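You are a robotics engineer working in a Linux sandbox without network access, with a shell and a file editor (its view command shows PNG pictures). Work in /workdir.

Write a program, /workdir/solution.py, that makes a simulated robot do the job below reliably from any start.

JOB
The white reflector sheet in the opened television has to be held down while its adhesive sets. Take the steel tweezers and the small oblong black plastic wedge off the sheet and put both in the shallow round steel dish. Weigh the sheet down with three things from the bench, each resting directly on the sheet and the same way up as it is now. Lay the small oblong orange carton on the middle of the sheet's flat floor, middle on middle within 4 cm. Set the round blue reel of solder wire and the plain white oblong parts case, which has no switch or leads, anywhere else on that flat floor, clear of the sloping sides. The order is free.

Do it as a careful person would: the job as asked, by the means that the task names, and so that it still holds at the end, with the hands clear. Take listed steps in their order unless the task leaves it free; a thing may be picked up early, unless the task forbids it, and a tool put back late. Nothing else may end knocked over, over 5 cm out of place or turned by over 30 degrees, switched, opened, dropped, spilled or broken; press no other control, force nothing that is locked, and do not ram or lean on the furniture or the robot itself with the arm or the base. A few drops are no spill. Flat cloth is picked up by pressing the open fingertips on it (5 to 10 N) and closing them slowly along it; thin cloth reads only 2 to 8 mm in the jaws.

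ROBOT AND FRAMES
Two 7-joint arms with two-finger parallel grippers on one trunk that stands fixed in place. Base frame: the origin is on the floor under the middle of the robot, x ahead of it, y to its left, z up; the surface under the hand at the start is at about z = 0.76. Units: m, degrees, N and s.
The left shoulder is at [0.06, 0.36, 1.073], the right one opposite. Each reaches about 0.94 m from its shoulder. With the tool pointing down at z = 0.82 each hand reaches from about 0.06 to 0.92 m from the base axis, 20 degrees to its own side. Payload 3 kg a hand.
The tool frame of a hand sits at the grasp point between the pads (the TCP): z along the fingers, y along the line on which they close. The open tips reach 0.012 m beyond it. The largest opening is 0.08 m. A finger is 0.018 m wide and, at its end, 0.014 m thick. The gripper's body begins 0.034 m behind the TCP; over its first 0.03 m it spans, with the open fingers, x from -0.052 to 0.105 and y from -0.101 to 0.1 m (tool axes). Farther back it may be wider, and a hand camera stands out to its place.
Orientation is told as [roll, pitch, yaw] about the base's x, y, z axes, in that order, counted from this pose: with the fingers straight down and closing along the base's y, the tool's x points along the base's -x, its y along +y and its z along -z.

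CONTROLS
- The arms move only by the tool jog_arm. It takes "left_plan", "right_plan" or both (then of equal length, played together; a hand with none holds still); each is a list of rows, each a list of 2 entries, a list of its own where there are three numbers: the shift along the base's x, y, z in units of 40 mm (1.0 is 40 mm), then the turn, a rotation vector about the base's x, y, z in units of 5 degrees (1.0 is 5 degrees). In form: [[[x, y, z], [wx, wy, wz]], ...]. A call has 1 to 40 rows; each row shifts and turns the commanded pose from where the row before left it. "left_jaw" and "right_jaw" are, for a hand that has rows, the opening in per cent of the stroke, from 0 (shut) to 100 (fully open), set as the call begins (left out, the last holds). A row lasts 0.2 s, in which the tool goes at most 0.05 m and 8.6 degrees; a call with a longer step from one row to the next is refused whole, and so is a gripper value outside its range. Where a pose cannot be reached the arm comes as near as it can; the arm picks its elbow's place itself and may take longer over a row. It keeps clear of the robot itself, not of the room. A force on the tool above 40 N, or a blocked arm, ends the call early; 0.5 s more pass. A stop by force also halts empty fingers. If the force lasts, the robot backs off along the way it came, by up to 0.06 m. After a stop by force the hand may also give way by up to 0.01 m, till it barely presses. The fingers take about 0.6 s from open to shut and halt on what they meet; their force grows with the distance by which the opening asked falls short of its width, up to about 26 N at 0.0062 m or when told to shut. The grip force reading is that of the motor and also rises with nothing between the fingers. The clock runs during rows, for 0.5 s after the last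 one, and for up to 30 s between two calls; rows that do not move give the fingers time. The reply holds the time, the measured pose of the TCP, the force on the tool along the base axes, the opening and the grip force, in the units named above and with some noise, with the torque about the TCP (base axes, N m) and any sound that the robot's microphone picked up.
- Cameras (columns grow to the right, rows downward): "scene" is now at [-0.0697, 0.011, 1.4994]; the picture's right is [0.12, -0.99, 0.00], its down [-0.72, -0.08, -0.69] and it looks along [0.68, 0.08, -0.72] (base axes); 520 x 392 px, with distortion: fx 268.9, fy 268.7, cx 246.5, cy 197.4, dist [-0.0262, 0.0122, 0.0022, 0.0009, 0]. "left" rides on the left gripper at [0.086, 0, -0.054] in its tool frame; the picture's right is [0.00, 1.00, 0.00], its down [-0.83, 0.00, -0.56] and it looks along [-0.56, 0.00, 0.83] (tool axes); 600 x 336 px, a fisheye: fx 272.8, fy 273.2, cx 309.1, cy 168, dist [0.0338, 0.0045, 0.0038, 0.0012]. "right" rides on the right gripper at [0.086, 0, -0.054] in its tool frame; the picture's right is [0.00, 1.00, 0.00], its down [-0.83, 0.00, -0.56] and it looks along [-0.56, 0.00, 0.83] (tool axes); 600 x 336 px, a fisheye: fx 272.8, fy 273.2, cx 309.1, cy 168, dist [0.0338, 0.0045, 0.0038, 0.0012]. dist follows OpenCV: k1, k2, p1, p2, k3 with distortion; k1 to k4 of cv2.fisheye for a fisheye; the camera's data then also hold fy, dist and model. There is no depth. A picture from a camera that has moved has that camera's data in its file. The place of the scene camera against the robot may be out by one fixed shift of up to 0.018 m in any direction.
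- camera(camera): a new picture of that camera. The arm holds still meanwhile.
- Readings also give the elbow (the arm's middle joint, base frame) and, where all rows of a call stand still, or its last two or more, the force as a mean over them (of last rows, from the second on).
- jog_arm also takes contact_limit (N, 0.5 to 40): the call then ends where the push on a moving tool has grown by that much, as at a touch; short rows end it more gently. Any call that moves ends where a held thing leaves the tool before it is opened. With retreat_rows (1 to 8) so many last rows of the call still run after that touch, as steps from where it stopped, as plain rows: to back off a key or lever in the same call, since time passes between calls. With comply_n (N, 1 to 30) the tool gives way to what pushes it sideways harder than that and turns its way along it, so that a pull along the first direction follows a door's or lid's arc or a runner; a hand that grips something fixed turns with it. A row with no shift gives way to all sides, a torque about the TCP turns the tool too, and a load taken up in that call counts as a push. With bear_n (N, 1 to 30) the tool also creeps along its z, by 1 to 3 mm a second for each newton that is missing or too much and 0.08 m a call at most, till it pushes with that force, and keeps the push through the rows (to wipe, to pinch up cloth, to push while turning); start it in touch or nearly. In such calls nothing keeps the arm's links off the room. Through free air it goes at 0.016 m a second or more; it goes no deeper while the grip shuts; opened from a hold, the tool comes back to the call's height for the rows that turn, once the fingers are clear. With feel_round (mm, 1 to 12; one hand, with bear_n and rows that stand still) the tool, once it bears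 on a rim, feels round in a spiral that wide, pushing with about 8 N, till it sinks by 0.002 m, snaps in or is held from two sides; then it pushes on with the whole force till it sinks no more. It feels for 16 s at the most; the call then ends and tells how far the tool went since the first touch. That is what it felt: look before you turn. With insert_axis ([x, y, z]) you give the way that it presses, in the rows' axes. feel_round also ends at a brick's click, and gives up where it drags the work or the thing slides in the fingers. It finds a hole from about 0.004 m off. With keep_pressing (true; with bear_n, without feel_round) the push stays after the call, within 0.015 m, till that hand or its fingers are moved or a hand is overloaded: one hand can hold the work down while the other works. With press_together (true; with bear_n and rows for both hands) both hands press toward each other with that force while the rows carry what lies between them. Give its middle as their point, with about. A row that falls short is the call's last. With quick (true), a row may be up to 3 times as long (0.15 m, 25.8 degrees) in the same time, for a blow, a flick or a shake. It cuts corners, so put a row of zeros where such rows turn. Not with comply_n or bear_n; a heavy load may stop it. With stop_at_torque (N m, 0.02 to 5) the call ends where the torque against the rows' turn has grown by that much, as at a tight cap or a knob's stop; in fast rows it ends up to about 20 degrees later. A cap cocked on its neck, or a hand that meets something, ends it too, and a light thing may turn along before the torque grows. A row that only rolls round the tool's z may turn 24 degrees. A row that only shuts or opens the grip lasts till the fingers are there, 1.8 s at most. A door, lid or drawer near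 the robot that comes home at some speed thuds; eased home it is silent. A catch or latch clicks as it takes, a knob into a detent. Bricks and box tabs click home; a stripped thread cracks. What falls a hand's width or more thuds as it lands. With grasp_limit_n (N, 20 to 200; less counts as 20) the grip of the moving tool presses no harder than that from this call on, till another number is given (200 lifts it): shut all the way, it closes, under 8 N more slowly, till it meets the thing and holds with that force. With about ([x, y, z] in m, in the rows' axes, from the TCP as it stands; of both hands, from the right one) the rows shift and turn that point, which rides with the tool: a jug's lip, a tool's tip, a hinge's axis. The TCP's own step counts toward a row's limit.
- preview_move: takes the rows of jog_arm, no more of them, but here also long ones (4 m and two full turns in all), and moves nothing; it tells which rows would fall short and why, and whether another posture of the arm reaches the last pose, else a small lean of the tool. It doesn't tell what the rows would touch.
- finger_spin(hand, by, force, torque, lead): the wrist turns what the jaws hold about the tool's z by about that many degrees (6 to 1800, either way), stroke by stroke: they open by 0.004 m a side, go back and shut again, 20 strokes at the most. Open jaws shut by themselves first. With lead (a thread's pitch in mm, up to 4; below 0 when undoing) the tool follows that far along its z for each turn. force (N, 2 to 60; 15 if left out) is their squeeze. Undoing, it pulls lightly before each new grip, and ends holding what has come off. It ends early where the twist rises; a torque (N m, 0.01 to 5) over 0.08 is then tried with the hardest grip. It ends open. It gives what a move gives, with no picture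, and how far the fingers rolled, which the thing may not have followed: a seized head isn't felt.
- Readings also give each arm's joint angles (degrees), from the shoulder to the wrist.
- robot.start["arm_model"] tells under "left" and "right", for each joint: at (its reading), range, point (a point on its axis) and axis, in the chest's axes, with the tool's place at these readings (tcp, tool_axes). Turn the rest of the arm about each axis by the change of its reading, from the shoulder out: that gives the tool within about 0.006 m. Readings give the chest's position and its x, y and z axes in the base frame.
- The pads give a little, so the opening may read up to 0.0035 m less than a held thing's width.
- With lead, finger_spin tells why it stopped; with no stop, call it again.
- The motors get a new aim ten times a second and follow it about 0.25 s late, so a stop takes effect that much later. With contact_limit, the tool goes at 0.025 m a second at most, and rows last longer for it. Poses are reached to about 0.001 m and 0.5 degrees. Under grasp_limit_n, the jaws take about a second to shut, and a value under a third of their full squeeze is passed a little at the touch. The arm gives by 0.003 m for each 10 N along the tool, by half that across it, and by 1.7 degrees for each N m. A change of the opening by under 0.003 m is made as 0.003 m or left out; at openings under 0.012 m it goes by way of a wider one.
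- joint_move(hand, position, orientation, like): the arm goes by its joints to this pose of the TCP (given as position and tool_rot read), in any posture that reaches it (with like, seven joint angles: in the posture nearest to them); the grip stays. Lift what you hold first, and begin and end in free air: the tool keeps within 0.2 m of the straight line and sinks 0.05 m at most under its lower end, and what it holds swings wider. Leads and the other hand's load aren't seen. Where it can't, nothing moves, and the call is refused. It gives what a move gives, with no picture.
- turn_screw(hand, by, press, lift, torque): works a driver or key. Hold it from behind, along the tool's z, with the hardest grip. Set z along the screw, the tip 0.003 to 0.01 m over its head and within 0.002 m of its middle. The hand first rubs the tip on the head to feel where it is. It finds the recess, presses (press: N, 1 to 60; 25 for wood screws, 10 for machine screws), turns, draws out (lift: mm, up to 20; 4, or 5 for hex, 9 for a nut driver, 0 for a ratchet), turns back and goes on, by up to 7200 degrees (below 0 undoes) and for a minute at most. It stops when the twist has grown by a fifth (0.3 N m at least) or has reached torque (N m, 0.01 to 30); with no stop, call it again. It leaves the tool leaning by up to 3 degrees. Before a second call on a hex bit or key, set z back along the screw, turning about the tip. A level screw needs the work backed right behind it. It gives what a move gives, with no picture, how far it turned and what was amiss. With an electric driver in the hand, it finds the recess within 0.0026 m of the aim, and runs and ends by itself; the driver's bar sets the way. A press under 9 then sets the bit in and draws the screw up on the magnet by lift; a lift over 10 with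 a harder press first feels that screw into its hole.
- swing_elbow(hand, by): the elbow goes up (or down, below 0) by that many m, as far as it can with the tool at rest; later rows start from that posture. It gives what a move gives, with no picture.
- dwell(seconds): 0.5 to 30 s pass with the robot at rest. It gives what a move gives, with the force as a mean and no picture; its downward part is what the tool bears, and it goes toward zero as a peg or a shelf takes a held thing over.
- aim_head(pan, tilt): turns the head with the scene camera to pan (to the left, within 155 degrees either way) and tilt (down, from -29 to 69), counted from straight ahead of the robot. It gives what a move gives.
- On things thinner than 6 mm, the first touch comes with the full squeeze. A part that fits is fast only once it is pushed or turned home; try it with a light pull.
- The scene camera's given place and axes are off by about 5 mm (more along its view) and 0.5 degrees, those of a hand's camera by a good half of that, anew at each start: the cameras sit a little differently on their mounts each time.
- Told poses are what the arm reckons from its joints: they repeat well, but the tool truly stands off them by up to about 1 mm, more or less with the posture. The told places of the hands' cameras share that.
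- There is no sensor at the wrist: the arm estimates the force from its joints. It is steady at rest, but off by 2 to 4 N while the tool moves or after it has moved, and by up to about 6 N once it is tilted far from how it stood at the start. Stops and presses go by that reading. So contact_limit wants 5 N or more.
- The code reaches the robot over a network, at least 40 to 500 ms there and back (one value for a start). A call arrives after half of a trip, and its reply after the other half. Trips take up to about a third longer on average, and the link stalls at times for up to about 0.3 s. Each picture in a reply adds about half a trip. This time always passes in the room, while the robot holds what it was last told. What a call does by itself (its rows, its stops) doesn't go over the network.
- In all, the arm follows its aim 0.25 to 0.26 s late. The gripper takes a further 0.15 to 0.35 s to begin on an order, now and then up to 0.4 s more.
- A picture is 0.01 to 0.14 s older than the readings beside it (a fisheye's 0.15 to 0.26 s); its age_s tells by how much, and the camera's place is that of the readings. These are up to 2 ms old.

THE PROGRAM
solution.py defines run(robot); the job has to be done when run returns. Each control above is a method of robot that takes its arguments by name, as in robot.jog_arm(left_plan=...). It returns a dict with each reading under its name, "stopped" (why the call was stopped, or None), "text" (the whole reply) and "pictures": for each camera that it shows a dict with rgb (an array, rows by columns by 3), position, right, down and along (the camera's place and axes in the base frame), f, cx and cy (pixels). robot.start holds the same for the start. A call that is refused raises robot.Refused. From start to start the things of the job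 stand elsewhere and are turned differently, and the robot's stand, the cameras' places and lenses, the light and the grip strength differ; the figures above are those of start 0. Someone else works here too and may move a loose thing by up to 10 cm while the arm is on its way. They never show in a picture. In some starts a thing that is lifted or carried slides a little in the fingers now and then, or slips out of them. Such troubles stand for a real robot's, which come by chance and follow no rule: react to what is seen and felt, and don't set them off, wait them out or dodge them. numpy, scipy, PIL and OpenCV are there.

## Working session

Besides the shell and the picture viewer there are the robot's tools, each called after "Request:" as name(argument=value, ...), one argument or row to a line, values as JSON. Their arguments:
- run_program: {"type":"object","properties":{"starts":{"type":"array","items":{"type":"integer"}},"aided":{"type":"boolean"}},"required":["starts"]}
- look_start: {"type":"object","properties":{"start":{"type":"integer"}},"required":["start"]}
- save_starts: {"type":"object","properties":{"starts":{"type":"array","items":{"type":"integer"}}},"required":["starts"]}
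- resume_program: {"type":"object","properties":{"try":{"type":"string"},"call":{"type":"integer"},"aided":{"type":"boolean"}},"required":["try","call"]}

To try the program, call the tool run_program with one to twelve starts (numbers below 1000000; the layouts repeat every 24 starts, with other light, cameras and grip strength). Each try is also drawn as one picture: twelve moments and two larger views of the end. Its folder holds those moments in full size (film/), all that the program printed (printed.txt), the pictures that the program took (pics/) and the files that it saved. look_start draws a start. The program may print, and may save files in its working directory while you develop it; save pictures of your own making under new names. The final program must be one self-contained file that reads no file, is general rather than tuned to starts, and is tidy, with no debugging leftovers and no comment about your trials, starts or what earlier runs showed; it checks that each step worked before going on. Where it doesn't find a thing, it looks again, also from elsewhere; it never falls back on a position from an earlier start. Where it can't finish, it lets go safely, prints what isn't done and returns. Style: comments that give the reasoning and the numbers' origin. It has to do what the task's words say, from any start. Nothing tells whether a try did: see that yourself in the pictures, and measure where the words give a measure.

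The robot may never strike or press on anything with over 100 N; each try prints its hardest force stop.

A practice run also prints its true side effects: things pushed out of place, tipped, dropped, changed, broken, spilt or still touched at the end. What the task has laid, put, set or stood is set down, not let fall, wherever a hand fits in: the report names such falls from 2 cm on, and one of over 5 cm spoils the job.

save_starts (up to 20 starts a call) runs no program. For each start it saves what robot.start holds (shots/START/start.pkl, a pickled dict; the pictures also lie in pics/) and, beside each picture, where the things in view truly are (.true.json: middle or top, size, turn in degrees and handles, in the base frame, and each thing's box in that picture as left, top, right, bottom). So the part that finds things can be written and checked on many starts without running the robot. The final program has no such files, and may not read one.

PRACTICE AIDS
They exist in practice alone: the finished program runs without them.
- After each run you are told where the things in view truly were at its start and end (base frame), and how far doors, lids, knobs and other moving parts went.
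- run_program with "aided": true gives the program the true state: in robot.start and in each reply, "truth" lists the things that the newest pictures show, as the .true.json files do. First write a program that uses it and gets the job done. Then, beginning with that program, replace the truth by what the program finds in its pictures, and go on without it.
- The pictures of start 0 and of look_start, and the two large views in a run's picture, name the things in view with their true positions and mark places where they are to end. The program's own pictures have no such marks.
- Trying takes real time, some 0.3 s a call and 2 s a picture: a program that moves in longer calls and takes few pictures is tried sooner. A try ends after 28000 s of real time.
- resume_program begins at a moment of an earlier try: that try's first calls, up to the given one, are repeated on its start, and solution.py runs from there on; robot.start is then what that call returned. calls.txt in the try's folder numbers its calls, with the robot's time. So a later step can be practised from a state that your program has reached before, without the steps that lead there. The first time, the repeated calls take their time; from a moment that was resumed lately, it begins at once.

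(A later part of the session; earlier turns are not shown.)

```bash
cd /workdir && cat src/e_job.py
```

```text
# -------------------------------------------------------------------- the job

# The views from the first four places cover the bench in reach. The others lie
# between and beside them, for what a finger or the television's frame has hidden.
LOOKOUTS = [(0.42, 0.27), (0.80, 0.22), (0.42, -0.27), (0.80, -0.22), (0.45, -0.60),
            (0.70, -0.55), (0.60, -0.30), (0.45, -0.02), (0.75, 0.02), (0.70, 0.55), (0.45, 0.60)]


class Job:
    def __init__(self, robot):
        self.robot = robot
        self.arms = [Arm(robot, "left"), Arm(robot, "right")]
        self.bench = None
        self.seen_from_elsewhere = None

    # ---- looking

    def take_turn(self, arm):
        """Only one arm works at a time; the other waits at its side."""
        for other in self.arms:
            if other is not arm:
                other.park()

    def snap(self, arm):
        # The arm lags 0.25 s and the picture is as old again: stand still first.
        arm.play([STILL] * 2, arm.pose)
        arm.check_hold()
        data = self.robot.camera(camera=arm.side)["pictures"][arm.side]
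        if arm.white is None:
            first = Picture(data)
            arm.white, arm.offset = first.white, camera_offset(first, arm.measured_pose(), arm.opening)
        picture = Picture(data, arm.white, arm.offset)
        picture.hide_hand(arm.measured_pose(), arm.opening)
        return picture

    def view_from_above(self, xy, z=1.05, swing=0, arm=None):
        """A wide picture of the bench round xy, as a rule by the hand on that side."""
        arm = arm or min(self.arms, key=lambda a: a.radius(xy))
        self.take_turn(arm)
        heading = arm.heading(xy)
        radius = np.clip(arm.radius(xy), 0.36, 0.68)
        # The camera looks 34 degrees ahead of the fingers. Leaning them back
        # turns it downward, where there is no need to look farther out.
        back = 24 * float(ramp(arm.radius(xy), 0.70, 0.55))
        yaw = 0.4 * heading + swing
        arm.travel(arm.wound(Pose(arm.shoulder + radius * unit(heading), z, yaw, -back * unit(yaw))), OPEN)
        return self.snap(arm)

    def find_television(self):
        for arm in self.arms:
            arm.park()
        for pan in (0, 30, -30, 60, -60):
            self.robot.aim_head(pan=pan, tilt=50)
            rough = find_sheet(Picture(self.robot.camera(camera="scene")["pictures"]["scene"]))
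            if rough:
                # The head camera may be 0.03 off; a hand's is good to about 0.005 from there.
                sheet = fit_sheet(self.view_from_above(rough.xy, 1.12), rough)
                if sheet:
                    self.bench = Bench(sheet)
                    return
        raise Trouble("the television was not found")

    def survey(self, things):
        """Look over the bench and keep, for each thing, the place that fits best."""
        best, pictures = {}, []
        for xy in LOOKOUTS:
            if len(pictures) >= 4 and all(thing in best and best[thing].score > SURE for thing in things):
                break
            pictures.append(self.view_from_above(np.array(xy)))
            for thing in things:
                place = self.spot(pictures[-1], thing, pictures[-1].aim(BENCH_Z), 0.40)
                if place and (thing not in best or place.score > best[thing].score):
                    best[thing] = place
        self.bench.at.update(best)
        return tuple(pictures)

    def spot(self, picture, thing, xy, radius):
        return find_thing(picture, thing, self.bench.surfaces(thing, picture.position), xy, radius)

    def note(self, thing, place):
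        bench = self.bench
        if thing is DISH:       # what lies in the dish goes along with it
            for small in filter(bench.in_dish, SMALL):
                bench.at[small].xy = bench.at[small].xy + place.xy - bench.at[DISH].xy
        bench.at[thing] = place

    def update(self, picture, thing, radius=0.13):
        """Look for the thing round its last place: someone may have moved it by 0.10.

        A fair likeness will do where the thing is expected; elsewhere it has to be sure.
        """
        xy = self.bench.at[thing].xy
        place = self.spot(picture, thing, xy, radius)
        if place and place.score < SURE and norm(place.xy - xy) > 0.02:
            place = self.spot(picture, thing, xy, 0.02)
        if place:
            self.note(thing, place)
        return place is not None

    def look_around(self, thing):
        """Look at the thing's last place from several sides, and with the other camera too."""
        xy = self.bench.at[thing].xy
        near, far = sorted(self.arms, key=lambda a: a.radius(xy))
        views = [(0.93, 0, near), (0.91, -60, near), (0.97, 50, near)]
        if far.radius(xy) < 0.85:
            views.append((0.93, 0, far))
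        finds = []
        for view in views:
            place = self.spot(self.view_from_above(xy, *view), thing, xy, 0.20)
            if place and (place.score > SURE or any(norm(place.xy - other) < 0.01 for other in finds + [xy])):
                self.note(thing, place)
                return True
            finds += [place.xy] if place else []
        return False

    def search(self, thing):
        """Find a thing again: round its last place, then all over the bench."""
        if thing in self.bench.at and self.look_around(thing):
            return
        self.bench.at.pop(thing, None)
        self.survey([thing])
        if thing not in self.bench.at:
            raise Lost(f"the {thing.name} was not found")

    def still_there(self, arm, thing):
        """Look from where the hand is. False if the thing has left its place; it is then found anew."""
        before = self.bench.at[thing]
        if self.update(self.snap(arm), thing):
            return norm(self.bench.at[thing].xy - before.xy) < 0.02
        # Glare can hide from here what a look from elsewhere has just shown to be in place.
        if before is self.seen_from_elsewhere:
            return True
        self.search(thing)
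        if norm(self.bench.at[thing].xy - before.xy) < 0.02:
            self.seen_from_elsewhere = self.bench.at[thing]
        return False

    # ---- handling

    def draw_nearer(self, thing):
        """Slide a box that lies beyond upright reach nearer, with a fingertip on its top.

        Leaning the fingers outward gains up to 0.11 of reach.
        """
        bench = self.bench
        xy = bench.at[thing].xy
        # An arm that also reaches the floor's middle saves handing the thing over.
        arms = sorted(self.arms, key=lambda a: a.radius(xy)
                      - (0.1 if a.radius(bench.floor.xy) < UPRIGHT_REACH and a.radius(xy) < 0.88 else 0))
        arm = next((a for a in arms if drag_path(bench, a, thing)), None) if thing in WEIGHTS else None
        if arm is None:
            raise Trouble(f"the {thing.name} is out of reach")
        self.take_turn(arm)
        opening, poses = drag_path(bench, arm, thing)
        arm.travel(Pose(poses[-1].xy, 0.90, poses[-1].yaw, poses[-1].lean), OPEN)
        for clearance in (0.07, 0.035):
            arm.move(poses[0].at(poses[0].z + clearance))
            if not self.still_there(arm, thing):
                return
            path = drag_path(bench, arm, thing)
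            if path is None:
                return
            opening, poses = path
        arm.move(poses[0].at(poses[0].z + 0.03), opening)
        if abs(arm.touch_down(poses[0], 0.006)) < 0.0055:
            # The stretched arm gives 0.0006 for each N: this makes about 7 N in
            # all, enough for the pad to keep its hold all the way.
            arm.nudge(-0.001)
            arm.slide_along(poses)
        arm.rise()
        arm.move(Pose(arm.shoulder + 0.76 * unit(arm.heading(arm.pose.xy)), 0.90, arm.pose.yaw), OPEN)
        bench.at[thing].xy = bench.at[thing].xy + (poses[-1].xy - poses[0].xy) / 2
        self.still_there(arm, thing)

    def choose(self, thing):
        """Arm and grip of the best transfer that the robot says it can follow."""
        for arm, grip, berth in transfers(self.bench, self.arms, thing)[:16]:
            self.take_turn(arm)
            arm.rise()
            above = grip.pose.overhead()
            if arm.can_follow([above, grip.pose, above, berth.pose.overhead(), berth.pose]):
                return arm, grip
        raise Trouble(f"no hand can get at the {thing.name}")

    def close_in(self, arm, thing, grip):
        """Lower the hand in two stages, correcting the grip by a look at each.

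        The second look is from just over the thing, as it may be moved at any
        time. Returns None if it was.
        """
        arm.travel(grip.pose.overhead(), OPEN)
        for _ in range(2):
            if not self.still_there(arm, thing):
                return None
            grip = next((g for g in grips(self.bench, arm, thing) if abs(g.pose.yaw - grip.pose.yaw) < 25), None)
            if grip is None:
                return None
            arm.move(grip.pose.at(grip.pose.z + HOVER), grip.opening)
        return grip

    def approach(self, thing):
        """Bring a hand just over the thing, ready to take it."""
        for _ in range(8):
            if thing not in self.bench.at:
                self.search(thing)
            if all(arm.radius(self.bench.at[thing].xy) > UPRIGHT_REACH for arm in self.arms):
                self.draw_nearer(thing)
                continue
            arm, grip = self.choose(thing)
            grip = self.close_in(arm, thing, grip)
            if grip:
                return arm, grip
        raise Trouble(f"the {thing.name} was never where the last look had shown it")

    def pick(self, arm, thing, grip):
        self.seen_from_elsewhere = None
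        if arm.touch_down(grip.pose, 0.0, 7) > 0.007:
            self.bench.cramped.append(grip.pose.xy)
            raise Trouble(f"the fingers met something on their way down to the {thing.name}")
        arm.set_jaws(0.0)
        # The pads give, so the reading may be 0.0035 under the width.
        if not thing.width - 0.006 < arm.opening < thing.width + 0.005:
            arm.set_jaws(grip.opening)
            raise Trouble(f"the fingers did not shut on the {thing.name}")
        arm.held = thing
        arm.rise()

    def carry(self, arm, thing, grip, blocked):
        """Bring the held thing over its berth. The dish gets a fresh look from there."""
        bench = self.bench
        for _ in range(5):
            berth = next((b for b in varied(berths(bench, arm, thing, grip, blocked), 10)
                          if arm.can_follow([b.pose.overhead(), b.pose])), None)
            if berth is None:
                break
            arm.travel(berth.pose.overhead())
            if DISH not in bench.at or bench.gap(DISH, berth.place.xy) > 0:
                return berth
            before = bench.at[DISH].xy
            if not self.update(self.snap(arm), DISH):
                arm.move(Pose(arm.pose.xy, 0.96, arm.pose.yaw, -15 * unit(arm.pose.yaw)))
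                if not self.update(self.snap(arm), DISH, 0.20):
                    del bench.at[DISH]      # the thing is parked on the floor meanwhile
            elif norm(bench.at[DISH].xy - before) < 0.02:
                for fresh in berths(bench, arm, thing, grip, blocked):
                    if abs(fresh.pose.yaw - berth.pose.yaw) < 15 and bench.gap(DISH, fresh.place.xy) < 0:
                        return fresh
        raise Trouble(f"no place for the {thing.name} is in reach")

    def put(self, arm, thing, grip):
        blocked = []
        for _ in range(3):
            berth = self.carry(arm, thing, grip, blocked)
            arm.move(berth.pose.at(CARRY_Z - 0.015))
            early = arm.touch_down(berth.pose.at(berth.pose.z + berth.short), 0.0 if berth.short else 0.002)
            # A thing that slid in the fingers touches a little early. From 0.015
            # on, it stands on something else: every box and the rim are higher.
            if early < 0.015:
                arm.nudge(0.0008)
                arm.held = None
                arm.set_jaws(release_opening(thing))
                self.bench.at[thing] = berth.place
                arm.rise()
                return
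            arm.rise()
            if thing in WEIGHTS:
                blocked.append(berth.place.xy)
        raise Trouble(f"something is in the way of the {thing.name}")

    def confirm(self, arm, thing):
        """Look at what the hand has just set down."""
        arm.move(Pose(arm.pose.xy, CARRY_Z + 0.02, arm.pose.yaw), OPEN)
        picture = self.snap(arm)
        if self.bench.in_dish(thing):
            self.update(picture, DISH)
        self.check(picture, thing)

    def check(self, picture, thing):
        # White on white, the case can be lost on an overexposed camera. What was
        # felt to stand, and is seen nowhere else, stays where it was put.
        if not (self.update(picture, thing, 0.05) or self.look_around(thing)):
            print(f"Note: no picture shows the {thing.name} just now.")

    def let_go(self, arm):
        """Set down whatever the hand holds, right where it is, and lift the hand clear."""
        if arm.held:
            thing, arm.held = arm.held, None
            arm.feel_to(arm.pose.at(BENCH_Z + TIP), 7, 0.003)
            arm.set_jaws(release_opening(thing))
            self.bench.at[thing] = Place(arm.pose.xy, arm.pose.yaw)
        arm.rise()

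    def transfer(self, thing):
        if thing in SMALL and DISH not in self.bench.at:
            self.search(DISH)
        arm, grip = self.approach(thing)
        try:
            self.pick(arm, thing, grip)
            self.put(arm, thing, grip)
        except Slipped as slip:
            print(f"Note: {slip}.")
            self.bench.at[thing] = Place(slip.xy)
            self.search(thing)
        else:
            self.confirm(arm, thing)

    def settle(self, thing):
        """Move one thing until a look shows it where it belongs."""
        for _ in range(4):
            if self.bench.is_done(thing):
                return
            try:
                self.transfer(thing)
            except (Trouble, self.robot.Refused) as trouble:
                print(f"Note: {trouble}.")
                for arm in self.arms:
                    self.let_go(arm)
                if isinstance(trouble, Lost):
                    return

    def inspect(self):
        """Look at the work once more: later steps, or someone else, may have shifted it.

        The wedge is left out: the dish's wall keeps it in, and the tweezers may cover it.
        """
        for group in ((DISH, TWEEZERS), (REEL,), (CARTON,), (CASE,)):
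            known = [thing for thing in group if thing in self.bench.at]
            if known:
                picture = self.view_from_above(self.bench.at[known[0]].xy, 0.90)
                for thing in known:
                    self.check(picture, thing)

    def undone(self):
        return [t for t in SMALL + WEIGHTS if not (self.bench and self.bench.is_done(t))]

    def work(self):
        self.find_television()
        self.bench.first_views = self.survey(SMALL + WEIGHTS + (DISH,))
        for _ in range(2):
            # The sheet is cleared first, so that no weight comes to lie on a small thing.
            for thing in SMALL + WEIGHTS:
                self.settle(thing)
            self.inspect()
            if not self.undone():
                return

    def withdraw(self):
        for arm in self.arms:
            try:
                self.let_go(arm)
                arm.park()
            except (Trouble, self.robot.Refused) as trouble:
                print(f"Note: {trouble}.")


def run(robot):
    job = Job(robot)
    try:
        job.work()
    except (Trouble, robot.Refused) as trouble:
        print(f"Stopped: {trouble}.")
    job.withdraw()
    undone = job.undone()
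    if undone:
        print("Not done, or not seen in its place: " + ", ".join(thing.name for thing in undone) + ".")
    else:
        print("Done: tweezers and wedge are in the dish; carton, reel and case rest on the sheet.")
```

```bash
cd /workdir && cat src/a_model.py src/colours.py
```

```text
"""Clear the reflector sheet of an opened television and weigh it down.

The head camera finds the television and the hand cameras find everything
else, by fitting each thing's known outline and colour to a rectified picture.
Every thing then goes through one cycle: look from just above it, grip, carry
low, set down by touch, look again. What is not where it belongs after that
look (moved by someone, missed, slipped out) goes through the cycle anew.

Units are m, degrees and N, in the base frame. Sizes of things were measured on
the things themselves; those of the robot come from its description.
"""
from dataclasses import dataclass, field, replace
from itertools import product

import cv2
import numpy as np
from scipy.spatial.transform import Rotation

# ------------------------------------------------------------------ the bench

BENCH_Z = 0.761             # between the bare top (0.760) and the blanket (0.762)
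FLOOR_Z = 0.772             # the sheet's flat floor
SHEET_EDGE_Z = 0.809        # where the sloping sides meet the black frame
FRAME_Z = 0.814             # top of that frame, the highest thing to cross
FLOOR_HALF = np.array([0.298, 0.122])   # half sizes, along and across the set
SHEET_HALF = np.array([0.349, 0.200])
FRAME_HALF = np.array([0.364, 0.211])
# Two rows of LED lenses stand through the floor, 0.088 to each side of its
# middle. Between them a thing rests on the sheet and on nothing else.
BAND_HALF = np.array([0.280, 0.070])
FLOOR_SHIFT = 0.005         # the near side is steeper, so the floor lies this much nearer

DISH_FLOOR_Z = 0.766
DISH_FLOOR_R = 0.039
# The tweezers are longer than the dish is wide. They lie in it with the joined
# end on its floor and the points over the rim: 0.020 of rise in 0.085.
TWEEZERS_PITCH = 14.0


class Trouble(Exception):
    """A step did not work out; the text says which."""


class Lost(Trouble):
    """A thing is in none of the pictures; looking once more would show the same."""


def unit(angle):
    return np.array([np.cos(np.radians(angle)), np.sin(np.radians(angle))])


def bearing(vector):
    return float(np.degrees(np.arctan2(vector[1], vector[0])))


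def norm(vector):
    return np.linalg.norm(vector, axis=-1)


def ramp(value, zero, one):
    """0 where value is at or beyond `zero`, 1 at or beyond `one`, linear between."""
    return np.clip((value - zero) / (one - zero), 0.0, 1.0)


def oblong(length, width):
    return np.array([[1, 1], [-1, 1], [-1, -1], [1, -1]]) * [length / 2, width / 2]


def disc(diameter):
    return np.array([unit(a) for a in range(0, 360, 18)]) * diameter / 2


def pointed(half_outline):
    """A whole outline from its left half, listed from the point to the blunt end."""
    half = np.array(half_outline)
    return np.vstack([half, half[:0:-1] * [1, -1]])


#COLOURS


@dataclass(eq=False)
class Thing:
    name: str
    outline: np.ndarray     # seen from above, counter-clockwise, long axis along x
    height: float
    period: int             # the turn after which it looks the same; 0 if round
    colour: object
    faint: float            # a step in brightness below this share is no edge of it
    inner_edges: tuple = ()     # more (outline, height) that show from above

    @property
    def edges(self):
        return ((self.outline, self.height),) + self.inner_edges

    @property
    def length(self):
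        return float(np.ptp(self.outline[:, 0]))

    @property
    def width(self):
        return float(np.ptp(self.outline[:, 1]))


WEDGE = Thing("black wedge", oblong(0.032, 0.009), 0.008, 180, black, 0.07)
TWEEZERS = Thing("steel tweezers",
                 pointed([[0.0635, 0], [0.036, 0.004], [0.015, 0.005], [-0.0625, 0.0043]]),
                 0.005, 360, steel, 0.03)
CARTON = Thing("orange carton", oblong(0.110, 0.040), 0.026, 180, orange, 0.03)
REEL = Thing("reel of solder wire", disc(0.053), 0.026, 0, blue, 0.03)
CASE = Thing("white parts case", oblong(0.118, 0.049), 0.029, 180, white, 0.015)
DISH = Thing("steel dish", disc(0.103), 0.024, 0, steel, 0.015,
             ((disc(2 * DISH_FLOOR_R), DISH_FLOOR_Z - BENCH_Z),))
SMALL = (WEDGE, TWEEZERS)
WEIGHTS = (CARTON, CASE, REEL)      # the heavy reel last: by then the sheet cannot be pushed aside


@dataclass
class Place:
    """Where something lies: its middle and the direction of its long axis."""
    xy: np.ndarray
    yaw: float = 0.0
    score: float = 0.0      # how well the picture agreed, 0 to 1

    @property
    def axes(self):
        return np.array([unit(self.yaw), unit(self.yaw + 90)])

    def to_local(self, xy):
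        return (xy - self.xy) @ self.axes.T

    def to_base(self, local):
        return self.xy + np.asarray(local) @ self.axes


@dataclass
class Surface:
    """Something to lie on: its height at given points, and which of them it takes in."""
    z: object
    holds: object
    earlier: tuple = ()     # pictures of it without the thing


class Bench:
    """What is known of the bench: the television and the things last seen."""

    def __init__(self, sheet):
        self.sheet = sheet
        self.at = {}
        self.first_views = ()   # pictures from before anything was moved
        self.cramped = []       # places where the open fingers did not get down

    @property
    def floor(self):
        across = self.sheet.axes[1]
        away = across * np.sign(across[0])
        return Place(self.sheet.xy - FLOOR_SHIFT * away, self.sheet.yaw)

    def sheet_z(self, xy, margin=0.0):
        up_the_side = ramp(np.abs(self.sheet.to_local(xy)) + margin, FLOOR_HALF, SHEET_HALF).max(axis=-1)
        return FLOOR_Z + up_the_side * (SHEET_EDGE_Z - FLOOR_Z)

    def within(self, half, xy):
        return (np.abs(self.sheet.to_local(xy)) < half).all(axis=-1)

    def ground(self, xy, margin=0.0):
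        """Height of bench or television under xy, the walls thickened by margin."""
        return np.where(self.within(SHEET_HALF - margin, xy), self.sheet_z(xy, margin),
                        np.where(self.within(FRAME_HALF + margin, xy), FRAME_Z, BENCH_Z))

    def surfaces(self, thing, eye):
        """Where a camera at eye may see the thing lie."""
        def free(xy, but=None):     # or a part of the tweezers would pass for the wedge
            return np.all([self.gap(other, xy) > 0.002 for other in self.at if other not in (thing, but)], axis=0)

        def on_the_bench(xy):       # and not behind the television
            sight = xy + (eye[:2] - xy) * (FRAME_Z - BENCH_Z - thing.height) / (eye[2] - BENCH_Z - thing.height)
            return (free(xy) & ~self.within(FRAME_HALF + thing.width / 2 - 0.005, xy)
                    & ~self.within(FRAME_HALF + 0.005, sight))

        found = []
        if thing not in SMALL:
            found.append(Surface(lambda xy: BENCH_Z, on_the_bench))
        elif thing in self.at and not self.within(FLOOR_HALF, self.at[thing].xy):
            # It gets there only by slipping. The blanket's stripes are much like it, but were there before.
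            found.append(Surface(lambda xy: BENCH_Z, on_the_bench, self.first_views))
        if thing is not DISH:
            # The crease round the floor has the look of tweezers.
            half = FLOOR_HALF + (-0.015 if thing is TWEEZERS else np.array([0.01, 0.03]))
            found.append(Surface(self.sheet_z, lambda xy: free(xy) & self.within(half, xy)))
        if thing is WEDGE and DISH in self.at:
            found.append(Surface(lambda xy: DISH_FLOOR_Z,
                                 lambda xy: free(xy, DISH) & (norm(xy - self.at[DISH].xy) < DISH_FLOOR_R - 0.006)))
        if thing is TWEEZERS and thing in self.at and DISH in self.at:
            place, slope = self.at[thing], np.tan(np.radians(TWEEZERS_PITCH))
            found.append(Surface(lambda xy: DISH_FLOOR_Z + slope * np.clip(
                                     place.to_local(xy)[..., 0] + thing.length / 2, 0, thing.length),
                                 lambda xy: self.gap(DISH, xy) < 0.002))
        return found

    def gap(self, thing, xy, place=None):
        """Distance from xy to the thing's footprint, below 0 inside it."""
        local = (place or self.at[thing]).to_local(xy)
        if not thing.period:
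            return norm(local) - thing.width / 2
        return (np.abs(local) - [thing.length / 2, thing.width / 2]).max(axis=-1)

    def headroom(self, points, ignore, margin=0.005):
        """Least height of the points over all that stands within margin of them.

        The margin covers what a hand camera's wide view is off by (up to 0.005).
        """
        xy = points[:, :2]
        top = self.ground(xy, margin)
        for thing, place in self.at.items():
            if thing not in ignore:
                height = self.support(thing) + thing.height
                top = np.where(self.gap(thing, xy) < margin, np.maximum(top, height), top)
        return float((points[:, 2] - top).min())

    def in_dish(self, thing):
        # The middle must be well inside the rim, or the tweezers would tip out over it.
        return (thing in SMALL and thing in self.at and DISH in self.at
                and self.gap(DISH, self.at[thing].xy) < -0.008)

    def support(self, thing):
        return DISH_FLOOR_Z if self.in_dish(thing) else float(self.ground(self.at[thing].xy))

    def band_margin(self, thing, place):
        """How far the whole footprint keeps inside the free band of the floor."""
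        return float((BAND_HALF - np.abs(self.floor.to_local(place.to_base(thing.outline)))).min())

    def is_done(self, thing):
        if thing not in self.at:
            return False
        if thing in SMALL:
            return bool(self.in_dish(thing))
        place = self.at[thing]
        off_middle = norm(place.xy - self.floor.xy)
        # The lenses begin 0.007 outside the band, which leaves 0.003 for measuring.
        if self.band_margin(thing, place) < -0.003:
            return False
        if thing is CARTON:
            return bool(off_middle < 0.025)     # 0.04 is allowed; the rest is for measuring
        return self.is_done(CARTON) or bool(self.gap(thing, self.floor.xy) > CARTON.length / 2)
# How much a pixel looks like each material, 0 to 1. The channels come scaled so
# that the sheet reads 1, which takes out most of the light's and the camera's
# cast. The limits are wide, as an overexposed camera shows no true white.

def orange(r, g, b):
    # A glint adds to all channels alike, so only their differences count. On the
    # way from red (0) to yellow (1) the carton lies at 0.25 and the wood at 0.45.
    hue = (g - b) / np.maximum(r - b, 0.01)
    return ramp(hue, 0.40, 0.33) * ramp(hue, 0.03, 0.12) * ramp(r - b, 0.15, 0.27)


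def blue(r, g, b):
    # Flange: r/b 0.3 at b 0.7, paler where it shines. The blanket's stripes stay under b 0.3.
    return ramp(r / b, 0.80, 0.65) * ramp(b, 0.25, 0.40)


def grey(r, g, b):
    return ramp(np.abs(r - b) / g, 0.50, 0.35)


def white(r, g, b):
    return grey(r, g, b) * ramp(g, 0.40, 0.55)


def steel(r, g, b):
    # It mirrors the room, from 0.2 up. The black tester probe, as large as the tweezers, reads 0.1.
    return grey(r, g, b) * ramp(g, 0.13, 0.22)


def black(r, g, b):
    # 0.1 as a rule, but up to 0.7 where it shines.
    return ramp(g, 0.85, 0.60) * ramp(np.abs(r - b), 0.18, 0.10)
```

```bash
cd /workdir && cat src/b_vision.py
```

```text
# --------------------------------------------------------------------- seeing

DARK = 0.08                 # added before taking logarithms, or black would be all noise
# A thing in plain view scores 0.6 to 0.9; its look-alikes on the bench stay under 0.5.
FAIR, SURE = 0.4, 0.52


class Picture:
    """One camera picture, with its lens and its colours scaled to white."""

    def __init__(self, data, white=None, offset=(0, 0, 0)):
        self.data = data
        self.axes = np.array([data["right"], data["down"], data["along"]], float)
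        self.position = data["position"] + offset @ self.axes
        rgb = np.asarray(data["rgb"], np.float32)
        if white is None:       # sheet or diffuser plate fill the brightest sixth of such a view
            light = rgb.sum(axis=2)
            white = np.median(rgb[light >= np.percentile(light, 84)], axis=0)
        self.white = white
        self.rgb = np.maximum(rgb / white, 0.01).astype(np.float32)
        self.valid = np.ones(rgb.shape[:2], np.uint8)

    def project(self, points):
        """Column and row of base-frame points, by OpenCV's two lens models."""
        x, y, z = np.moveaxis((points - self.position) @ self.axes.T, -1, 0)
        k = self.data["dist"]
        if self.data["model"] == "fisheye":
            off_axis = np.hypot(x, y) + 1e-9
            angle = np.arctan2(off_axis, z)
            scale = angle * np.polyval([k[3], k[2], k[1], k[0], 1], angle ** 2) / off_axis
            u, v = x * scale, y * scale
        else:
            x, y = x / np.maximum(z, 0.01), y / np.maximum(z, 0.01)
            r2 = np.minimum(x * x + y * y, 3.0)     # the polynomial holds only within the picture
            scale = np.polyval([k[4], k[1], k[0], 1], r2)
            u = x * scale + 2 * k[2] * x * y + k[3] * (r2 + 2 * x * x)
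            v = y * scale + 2 * k[3] * x * y + k[2] * (r2 + 2 * y * y)
        return np.stack([self.data["cx"] + self.data["f"] * u,
                         self.data["cy"] + self.data["fy"] * v], axis=-1).astype(np.float32)

    def hide_hand(self, pose, opening):
        """Mark the fingers and the fisheye's dark corners as no evidence."""
        rows, columns = np.indices(self.valid.shape)
        self.valid[np.hypot(columns - self.data["cx"], rows - self.data["cy"]) > 1.1 * self.data["f"]] = 0
        pad = product((-0.009, 0.009), (0.0, 0.014), (-0.009, 0.012))
        shank = product((-0.009, 0.009), ((0.006, 0.0), (0.016, 0.0), (0.010, -0.04), (0.027, -0.04)))
        for corners in (list(pad), [(x, y, z) for x, (y, z) in shank]):
            for side in (-1, 1):
                pixels = self.project(pose.to_base(np.add(corners, [0, opening / 2, 0]) * [1, side, 1]))
                cv2.fillConvexPoly(self.valid, cv2.convexHull(pixels.round().astype(np.int32)), 0)

    def aim(self, z):
        """Where the camera's axis meets the level z."""
        return (self.position + self.axes[2] * (z - self.position[2]) / self.axes[2, 2])[:2]

    def sample(self, xy, z):
        """Colour at a 2-D array of points, and whether the picture shows each."""
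        pixels = self.project(np.dstack([xy, np.broadcast_to(z, xy.shape[:2])]))
        return (cv2.remap(self.rgb, pixels, None, cv2.INTER_LINEAR, borderMode=cv2.BORDER_REPLICATE),
                cv2.remap(self.valid, pixels, None, cv2.INTER_NEAREST).astype(np.float32))


def camera_offset(picture, pose, opening):
    """How far a hand camera sits off its told place, in its own axes.

    That may be 0.01, as much as the dish has room to spare. The fingers serve
    as a gauge: each dark pad meets its light shank in a bent seam, which shows
    whatever lies behind it.
    """
    tip, bend, back = np.array([[0.009, 0.0093, 0.0085], [0.009, 0.0093, -0.0056], [-0.009, 0.0074, -0.0074]])
    seam = np.vstack([np.linspace(tip, bend, 14)[1:-1], np.linspace(bend, back, 14)[1:-1]]) + [0, opening / 2, 0]
    to_shank = np.repeat([[0, 1, 0], [0, 0.3, -1]], 12, axis=0)
    light = np.log(picture.rgb.mean(axis=2) + 0.02)

    def contrast(shifts, depth, side):
        shank, pad = (cv2.remap(light, picture.project(pose.to_base(points * [1, side, 1]) - shifts[:, None]),
                                None, cv2.INTER_LINEAR) for points in (seam + depth * to_shank, seam - depth * to_shank))
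        return np.clip(shank - pad, -1, 1).mean(axis=1)

    best = np.zeros(3)
    for step, count in ((0.0015, 10), (0.0006, 3), (0.0002, 3)):
        shifts = best + step * np.array(list(product(range(-count, count + 1), repeat=3)))
        scores = np.mean([contrast(shifts, *both) for both in product((0.0003, 0.0006, 0.0012), (-1, 1))], axis=0)
        best = shifts[scores.argmax()]
    # The shank is over twice as light as the pad. Without that, the told place stands.
    return picture.axes @ best if scores.max() > 0.4 else np.zeros(3)


def grid(low, high, cell):
    """Points from corner to corner; rows run along the base's x, columns along its y."""
    return np.dstack(np.meshgrid(*(np.arange(a, b, cell) for a, b in zip(low, high)), indexing="ij"))


def edge_points(outline, piece, count):
    """The outline cut into pieces: count points on each, and each piece's outward normal."""
    points, normals = [], []
    for a, b in zip(outline, np.roll(outline, -1, axis=0)):
        pieces = int(np.ceil(norm(b - a) / piece))
        parts = (np.arange(pieces * count) + 0.5) / (pieces * count)
        points += list((a + np.outer(parts, b - a)).reshape(pieces, count, 2))
        normals += [unit(bearing(b - a) - 90)] * pieces
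    return np.array(points), np.array(normals)


def placed(local, poses):
    """Local points (n, 2) for each of the poses (m, 4: x, y, yaw, scale), as (m, n, 2)."""
    cos, sin = unit(poses[:, 2:3]) * poses[:, 3:]
    return np.dstack([poses[:, :1] + cos * local[:, 0] - sin * local[:, 1],
                      poses[:, 1:2] + sin * local[:, 0] + cos * local[:, 1]])


def climb(score, place, shift, turn, rounds):
    """Refine a place on ever finer grids; score rates an array of poses.

    The size is refined too, by up to 3 %: from close by, a thing that lies
    0.003 higher than reckoned looks that much larger.
    """
    best = np.append(place.xy, [place.yaw, 1.0])
    steps = np.array(list(product(range(-2, 3), range(-2, 3), range(-1, 2) if turn else [0], range(-1, 2))))
    for level in range(rounds):
        poses = best + steps * [shift, shift, turn, 0.013] * 0.6 ** level
        scores = score(poses)
        best = poses[scores.argmax()]
    place = Place(best[:2], float(best[2]), float(scores.max()))
    place.scale = best[3] #DEV
    return place


def sheet_scores(picture, poses, depths):
    """The share of the sheet's outline that is white within and black without.

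    The frame reads under 0.2 of the sheet; the wood round the diffuser plate,
    which is as large and as white, reads about 0.6 in red.
    """
    points, normals = edge_points(oblong(*2 * SHEET_HALF), 0.03, 1)
    total = 0
    for depth in depths:
        inner, seen_in = picture.sample(placed(points[:, 0] - depth * normals, poses), SHEET_EDGE_Z)
        outer, seen_out = picture.sample(placed(points[:, 0] + depth * normals, poses), SHEET_EDGE_Z)
        light, dark = inner.min(axis=2), outer.max(axis=2)
        total += (ramp(light, 0.3, 0.5) * ramp(dark / light, 0.6, 0.3) * seen_in * seen_out).mean(axis=1)
    return total / len(depths)


def fit_sheet(picture, guess):
    place = climb(lambda poses: sheet_scores(picture, poses, (0.008, 0.02, 0.04)), guess, 0.015, 3.5, 3)
    place = climb(lambda poses: sheet_scores(picture, poses, (0.003, 0.006, 0.01)), place, 0.004, 0.8, 4)
    return place if place.score > 0.35 else None    # an arm may hide half of it


def find_sheet(picture):
    """Try the sheet everywhere on the bench, then refine the best few."""
    poses = np.array(list(product(np.arange(0.25, 0.9, 0.03), np.arange(-0.7, 0.7, 0.03), range(0, 180, 10), [1])))
    scores = np.concatenate([sheet_scores(picture, part, (0.025,)) for part in np.array_split(poses, 10)])
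    fits = [fit_sheet(picture, Place(pose[:2], pose[2])) for pose in poses[np.argsort(-scores)[:6]]]
    return max(filter(None, fits), key=lambda place: place.score, default=None)


def likely_places(picture, thing, surface, xy, radius):
    """The best few places for the thing's top, from a picture rectified at its height.

    An edge counts by its direction rather than its strength, since that of the
    white case on the white sheet is a step of only 3 %. Doubling the angle
    makes opposite steps agree, and lets cloth and wood grain cancel out.
    """
    def allowed(points):
        return surface.holds(points) & (norm(points - xy) < radius)

    coarse = grid(xy - radius, xy + radius, 0.005)
    coarse = coarse[allowed(coarse) & (picture.sample(coarse, surface.z(coarse) + thing.height)[1] > 0)]
    if not len(coarse):
        return []
    margin = thing.length / 2 + 0.008
    points = grid(coarse.min(axis=0) - margin, coarse.max(axis=0) + margin, 0.001)
    rgb, seen = picture.sample(points, surface.z(points) + thing.height)
    rgb = cv2.GaussianBlur(rgb, (0, 0), 1.0)
    dx, dy = np.gradient(np.log(rgb + DARK), axis=(0, 1))
    weight = seen / ((dx * dx + dy * dy).sum(axis=2) + 0.012 ** 2)     # half at a step of 2 %
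    layers = [(dx * dx - dy * dy).sum(axis=2) * weight, (2 * dx * dy).sum(axis=2) * weight,
              thing.colour(*np.moveaxis(rgb, 2, 0)) * seen]
    # From here on a cell is 0.002.
    *edges, colour = [cv2.GaussianBlur(layer, (0, 0), 1.2)[::2, ::2].astype(np.float32) for layer in layers]
    points = points[::2, ::2]
    rim, normals = edge_points(thing.outline, 0.001, 1)
    reach = round(margin / 0.002)
    best, best_yaw = np.zeros(colour.shape), np.zeros(colour.shape)
    for yaw in range(0, max(thing.period, 1), 6):
        frame = Place(np.zeros(2), yaw)
        cells = (frame.to_base(rim[:, 0]) / 0.002).round().astype(np.int32) + reach
        nx, ny = frame.to_base(normals).T
        kernels = np.zeros((3, 2 * reach + 1, 2 * reach + 1), np.float32)
        np.add.at(kernels[0], tuple(cells.T), (nx * nx - ny * ny) / len(rim))
        np.add.at(kernels[1], tuple(cells.T), 2 * nx * ny / len(rim))
        cv2.fillPoly(kernels[2], [cells[:, ::-1]], 1.0)
        score = (sum(cv2.filter2D(layer, -1, kernel) for layer, kernel in zip(edges, kernels))
                 * ramp(cv2.filter2D(colour, -1, kernels[2] / kernels[2].sum()), 0.0, 0.7))
        best_yaw[score > best] = yaw
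        best = np.maximum(best, score)
    best *= allowed(points)
    places = []
    while len(places) < 8 and best.max() > (places[0].score / 2 if places else 0.08):
        peak = np.unravel_index(best.argmax(), best.shape)
        places.append(Place(points[peak], best_yaw[peak], best[peak]))
        cv2.circle(best, (int(peak[1]), int(peak[0])), reach // 3, 0, -1)
    return places


def outline_scores(picture, thing, surface, poses):
    """How sharply an even face ends all along the thing's edges, 0 to 1.

    On each piece of an edge, the step across it is set against the step just
    inside it. Texture, soft shadows and noise give about the same for both.
    Each end is rated apart from the sides, or part of any stripe would pass.
    """
    middle = poses[:, :2].mean(axis=0)
    pixel = norm(np.append(middle, surface.z(middle)) - picture.position) / picture.data["f"]
    depths = np.array([-3, -1, 1]) * max(1.2 * pixel, 0.0009)
    total = 0
    for outline, height in thing.edges:
        points, normals = edge_points(outline, 0.013, 5)
        local = points + depths[:, None, None, None] * normals[:, None]
        local[..., 1] *= local[..., 1] * points[..., 1] > 0     # in a thin point, no deeper than its middle
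        xy = placed(local.reshape(-1, 2), poses)
        rgb, seen = picture.sample(xy, surface.z(xy) + height)
        deep, inner, outer = np.log(rgb.reshape(len(poses), 3, -1, 5, 3).mean(axis=3) + DARK).swapaxes(0, 1)
        step, clutter = norm(outer - inner), norm(inner - deep) + thing.faint
        pieces = np.sqrt(np.maximum(step - clutter, 0) / (step + clutter))
        pieces = np.where(seen.reshape(len(poses), 3, -1, 5).all(axis=(1, 3)), pieces, 0.2)
        facing = np.column_stack([np.abs(normals[:, 1]), np.maximum(normals[:, :1] * [1, -1], 0)])
        sides, front, back = (pieces @ facing / facing.sum(axis=0)).T
        total += sides * (0.6 + 0.4 * front) * (0.6 + 0.4 * back)
    return total / len(thing.edges)


def face_score(picture, thing, surface, place):
    """How well the top of a thing at place has its colour, 0 to 1."""
    half = np.array([thing.length, thing.width]) * 0.36     # within the outline, even a round one
    inside = place.to_base(grid(-half, half, 0.001))
    rgb, seen = picture.sample(inside, surface.z(inside) + thing.height)
    score = ramp((thing.colour(*np.moveaxis(rgb, 2, 0)) * seen).mean(), 0.1, 0.6)
    if thing is CASE:
        # It is plain: fine lines stay under 2 %, against 8 % and more on a meter's dial or the tester.
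        light = np.log(rgb.mean(axis=2))
        lines = cv2.GaussianBlur(light, (0, 0), 3.0) - cv2.GaussianBlur(light, (0, 0), 1.0)
        score *= ramp(np.percentile(lines * cv2.erode(seen, np.ones((9, 9))), 97), 0.07, 0.035)
    if thing is WEDGE:
        # Within 0.018 of each end comes a stretch of light ground; a dark stripe goes on.
        strip = place.to_base(grid([-0.034, -0.014], [0.034, 0.014], 0.001))
        light = picture.sample(strip, surface.z(place.xy) + thing.height)[0].mean(axis=2)
        lighter = np.log(cv2.blur(light, (3, 3)) / np.percentile(rgb.mean(axis=2), 25))
        darkest = lighter[:, 7:-7].min(axis=1)
        beside = max(np.median(lighter[:, [0, -1]]), 0.2)
        score *= ramp(min(darkest[:18].max(), darkest[-18:].max()) / beside, 0.45, 0.65)
    place.dev = (0, place.score, score, np.median(rgb.reshape(-1,3),axis=0), surface.z(place.to_base(thing.outline))+thing.height) #DEV
    return float(score)


def fit_thing(picture, thing, surface, guess):
    """Refine a likely place. Its score then stands for both outline and colour."""
    def scores(poses):
        return outline_scores(picture, thing, surface, poses)

    turn = 0.25 / thing.length if thing.period else 0     # moves the ends by 0.002
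    place = climb(scores, guess, 0.0012, turn, 3)
    # The long sides say little about where the ends are, or which end is which.
    starts = np.array([[*place.to_base([along, 0]), place.yaw + flip, 1] for along, flip in product(
        np.linspace(-0.25, 0.25, 61) * thing.length, (0, 180) if thing.period == 360 else (0,))])
    start = starts[scores(starts).argmax()]
    place = climb(scores, Place(start[:2], start[2]), 0.0012, turn, 5)
    place.score *= face_score(picture, thing, surface, place)
    return place


def was_there(earlier, picture, thing, place):
    """Whether an earlier picture of the bench shows the same contrast at that place.

    It may lie 0.008 off there, as a flat pattern was taken for a raised thing.
    """
    rim, normals = edge_points(thing.outline, 0.003, 1)

    def contrast(view, shifts):
        poses = np.array([[*(place.xy + shift), place.yaw, 1] for shift in shifts])
        inside, outside = (np.log(view.sample(placed(ring, poses), BENCH_Z + thing.height)[0] + DARK).mean(axis=1)
                           for ring in (0.5 * rim[:, 0], rim[:, 0] + 0.003 * normals))
        return inside - outside

    now = contrast(picture, [0])
    then = contrast(earlier, product(np.linspace(-0.008, 0.008, 9), repeat=2))
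    return bool((norm(then - now) < 0.4 * norm(now)).any())


def find_thing(picture, thing, surfaces, xy, radius):
    """Where the picture shows the thing within radius of xy, or None."""
    found = []
    picture.fits = [] #DEV
    for surface in surfaces:
        for guess in likely_places(picture, thing, surface, xy, radius):
            place = fit_thing(picture, thing, surface, guess)
            if surface.holds(place.xy) and not any(was_there(view, picture, thing, place) for view in surface.earlier): picture.fits.append(place) #DEV
            if (place.score > FAIR and surface.holds(place.xy)
                    and not any(was_there(view, picture, thing, place) for view in surface.earlier)):
                found.append(place)
    return max(found, key=lambda place: place.score, default=None)
```

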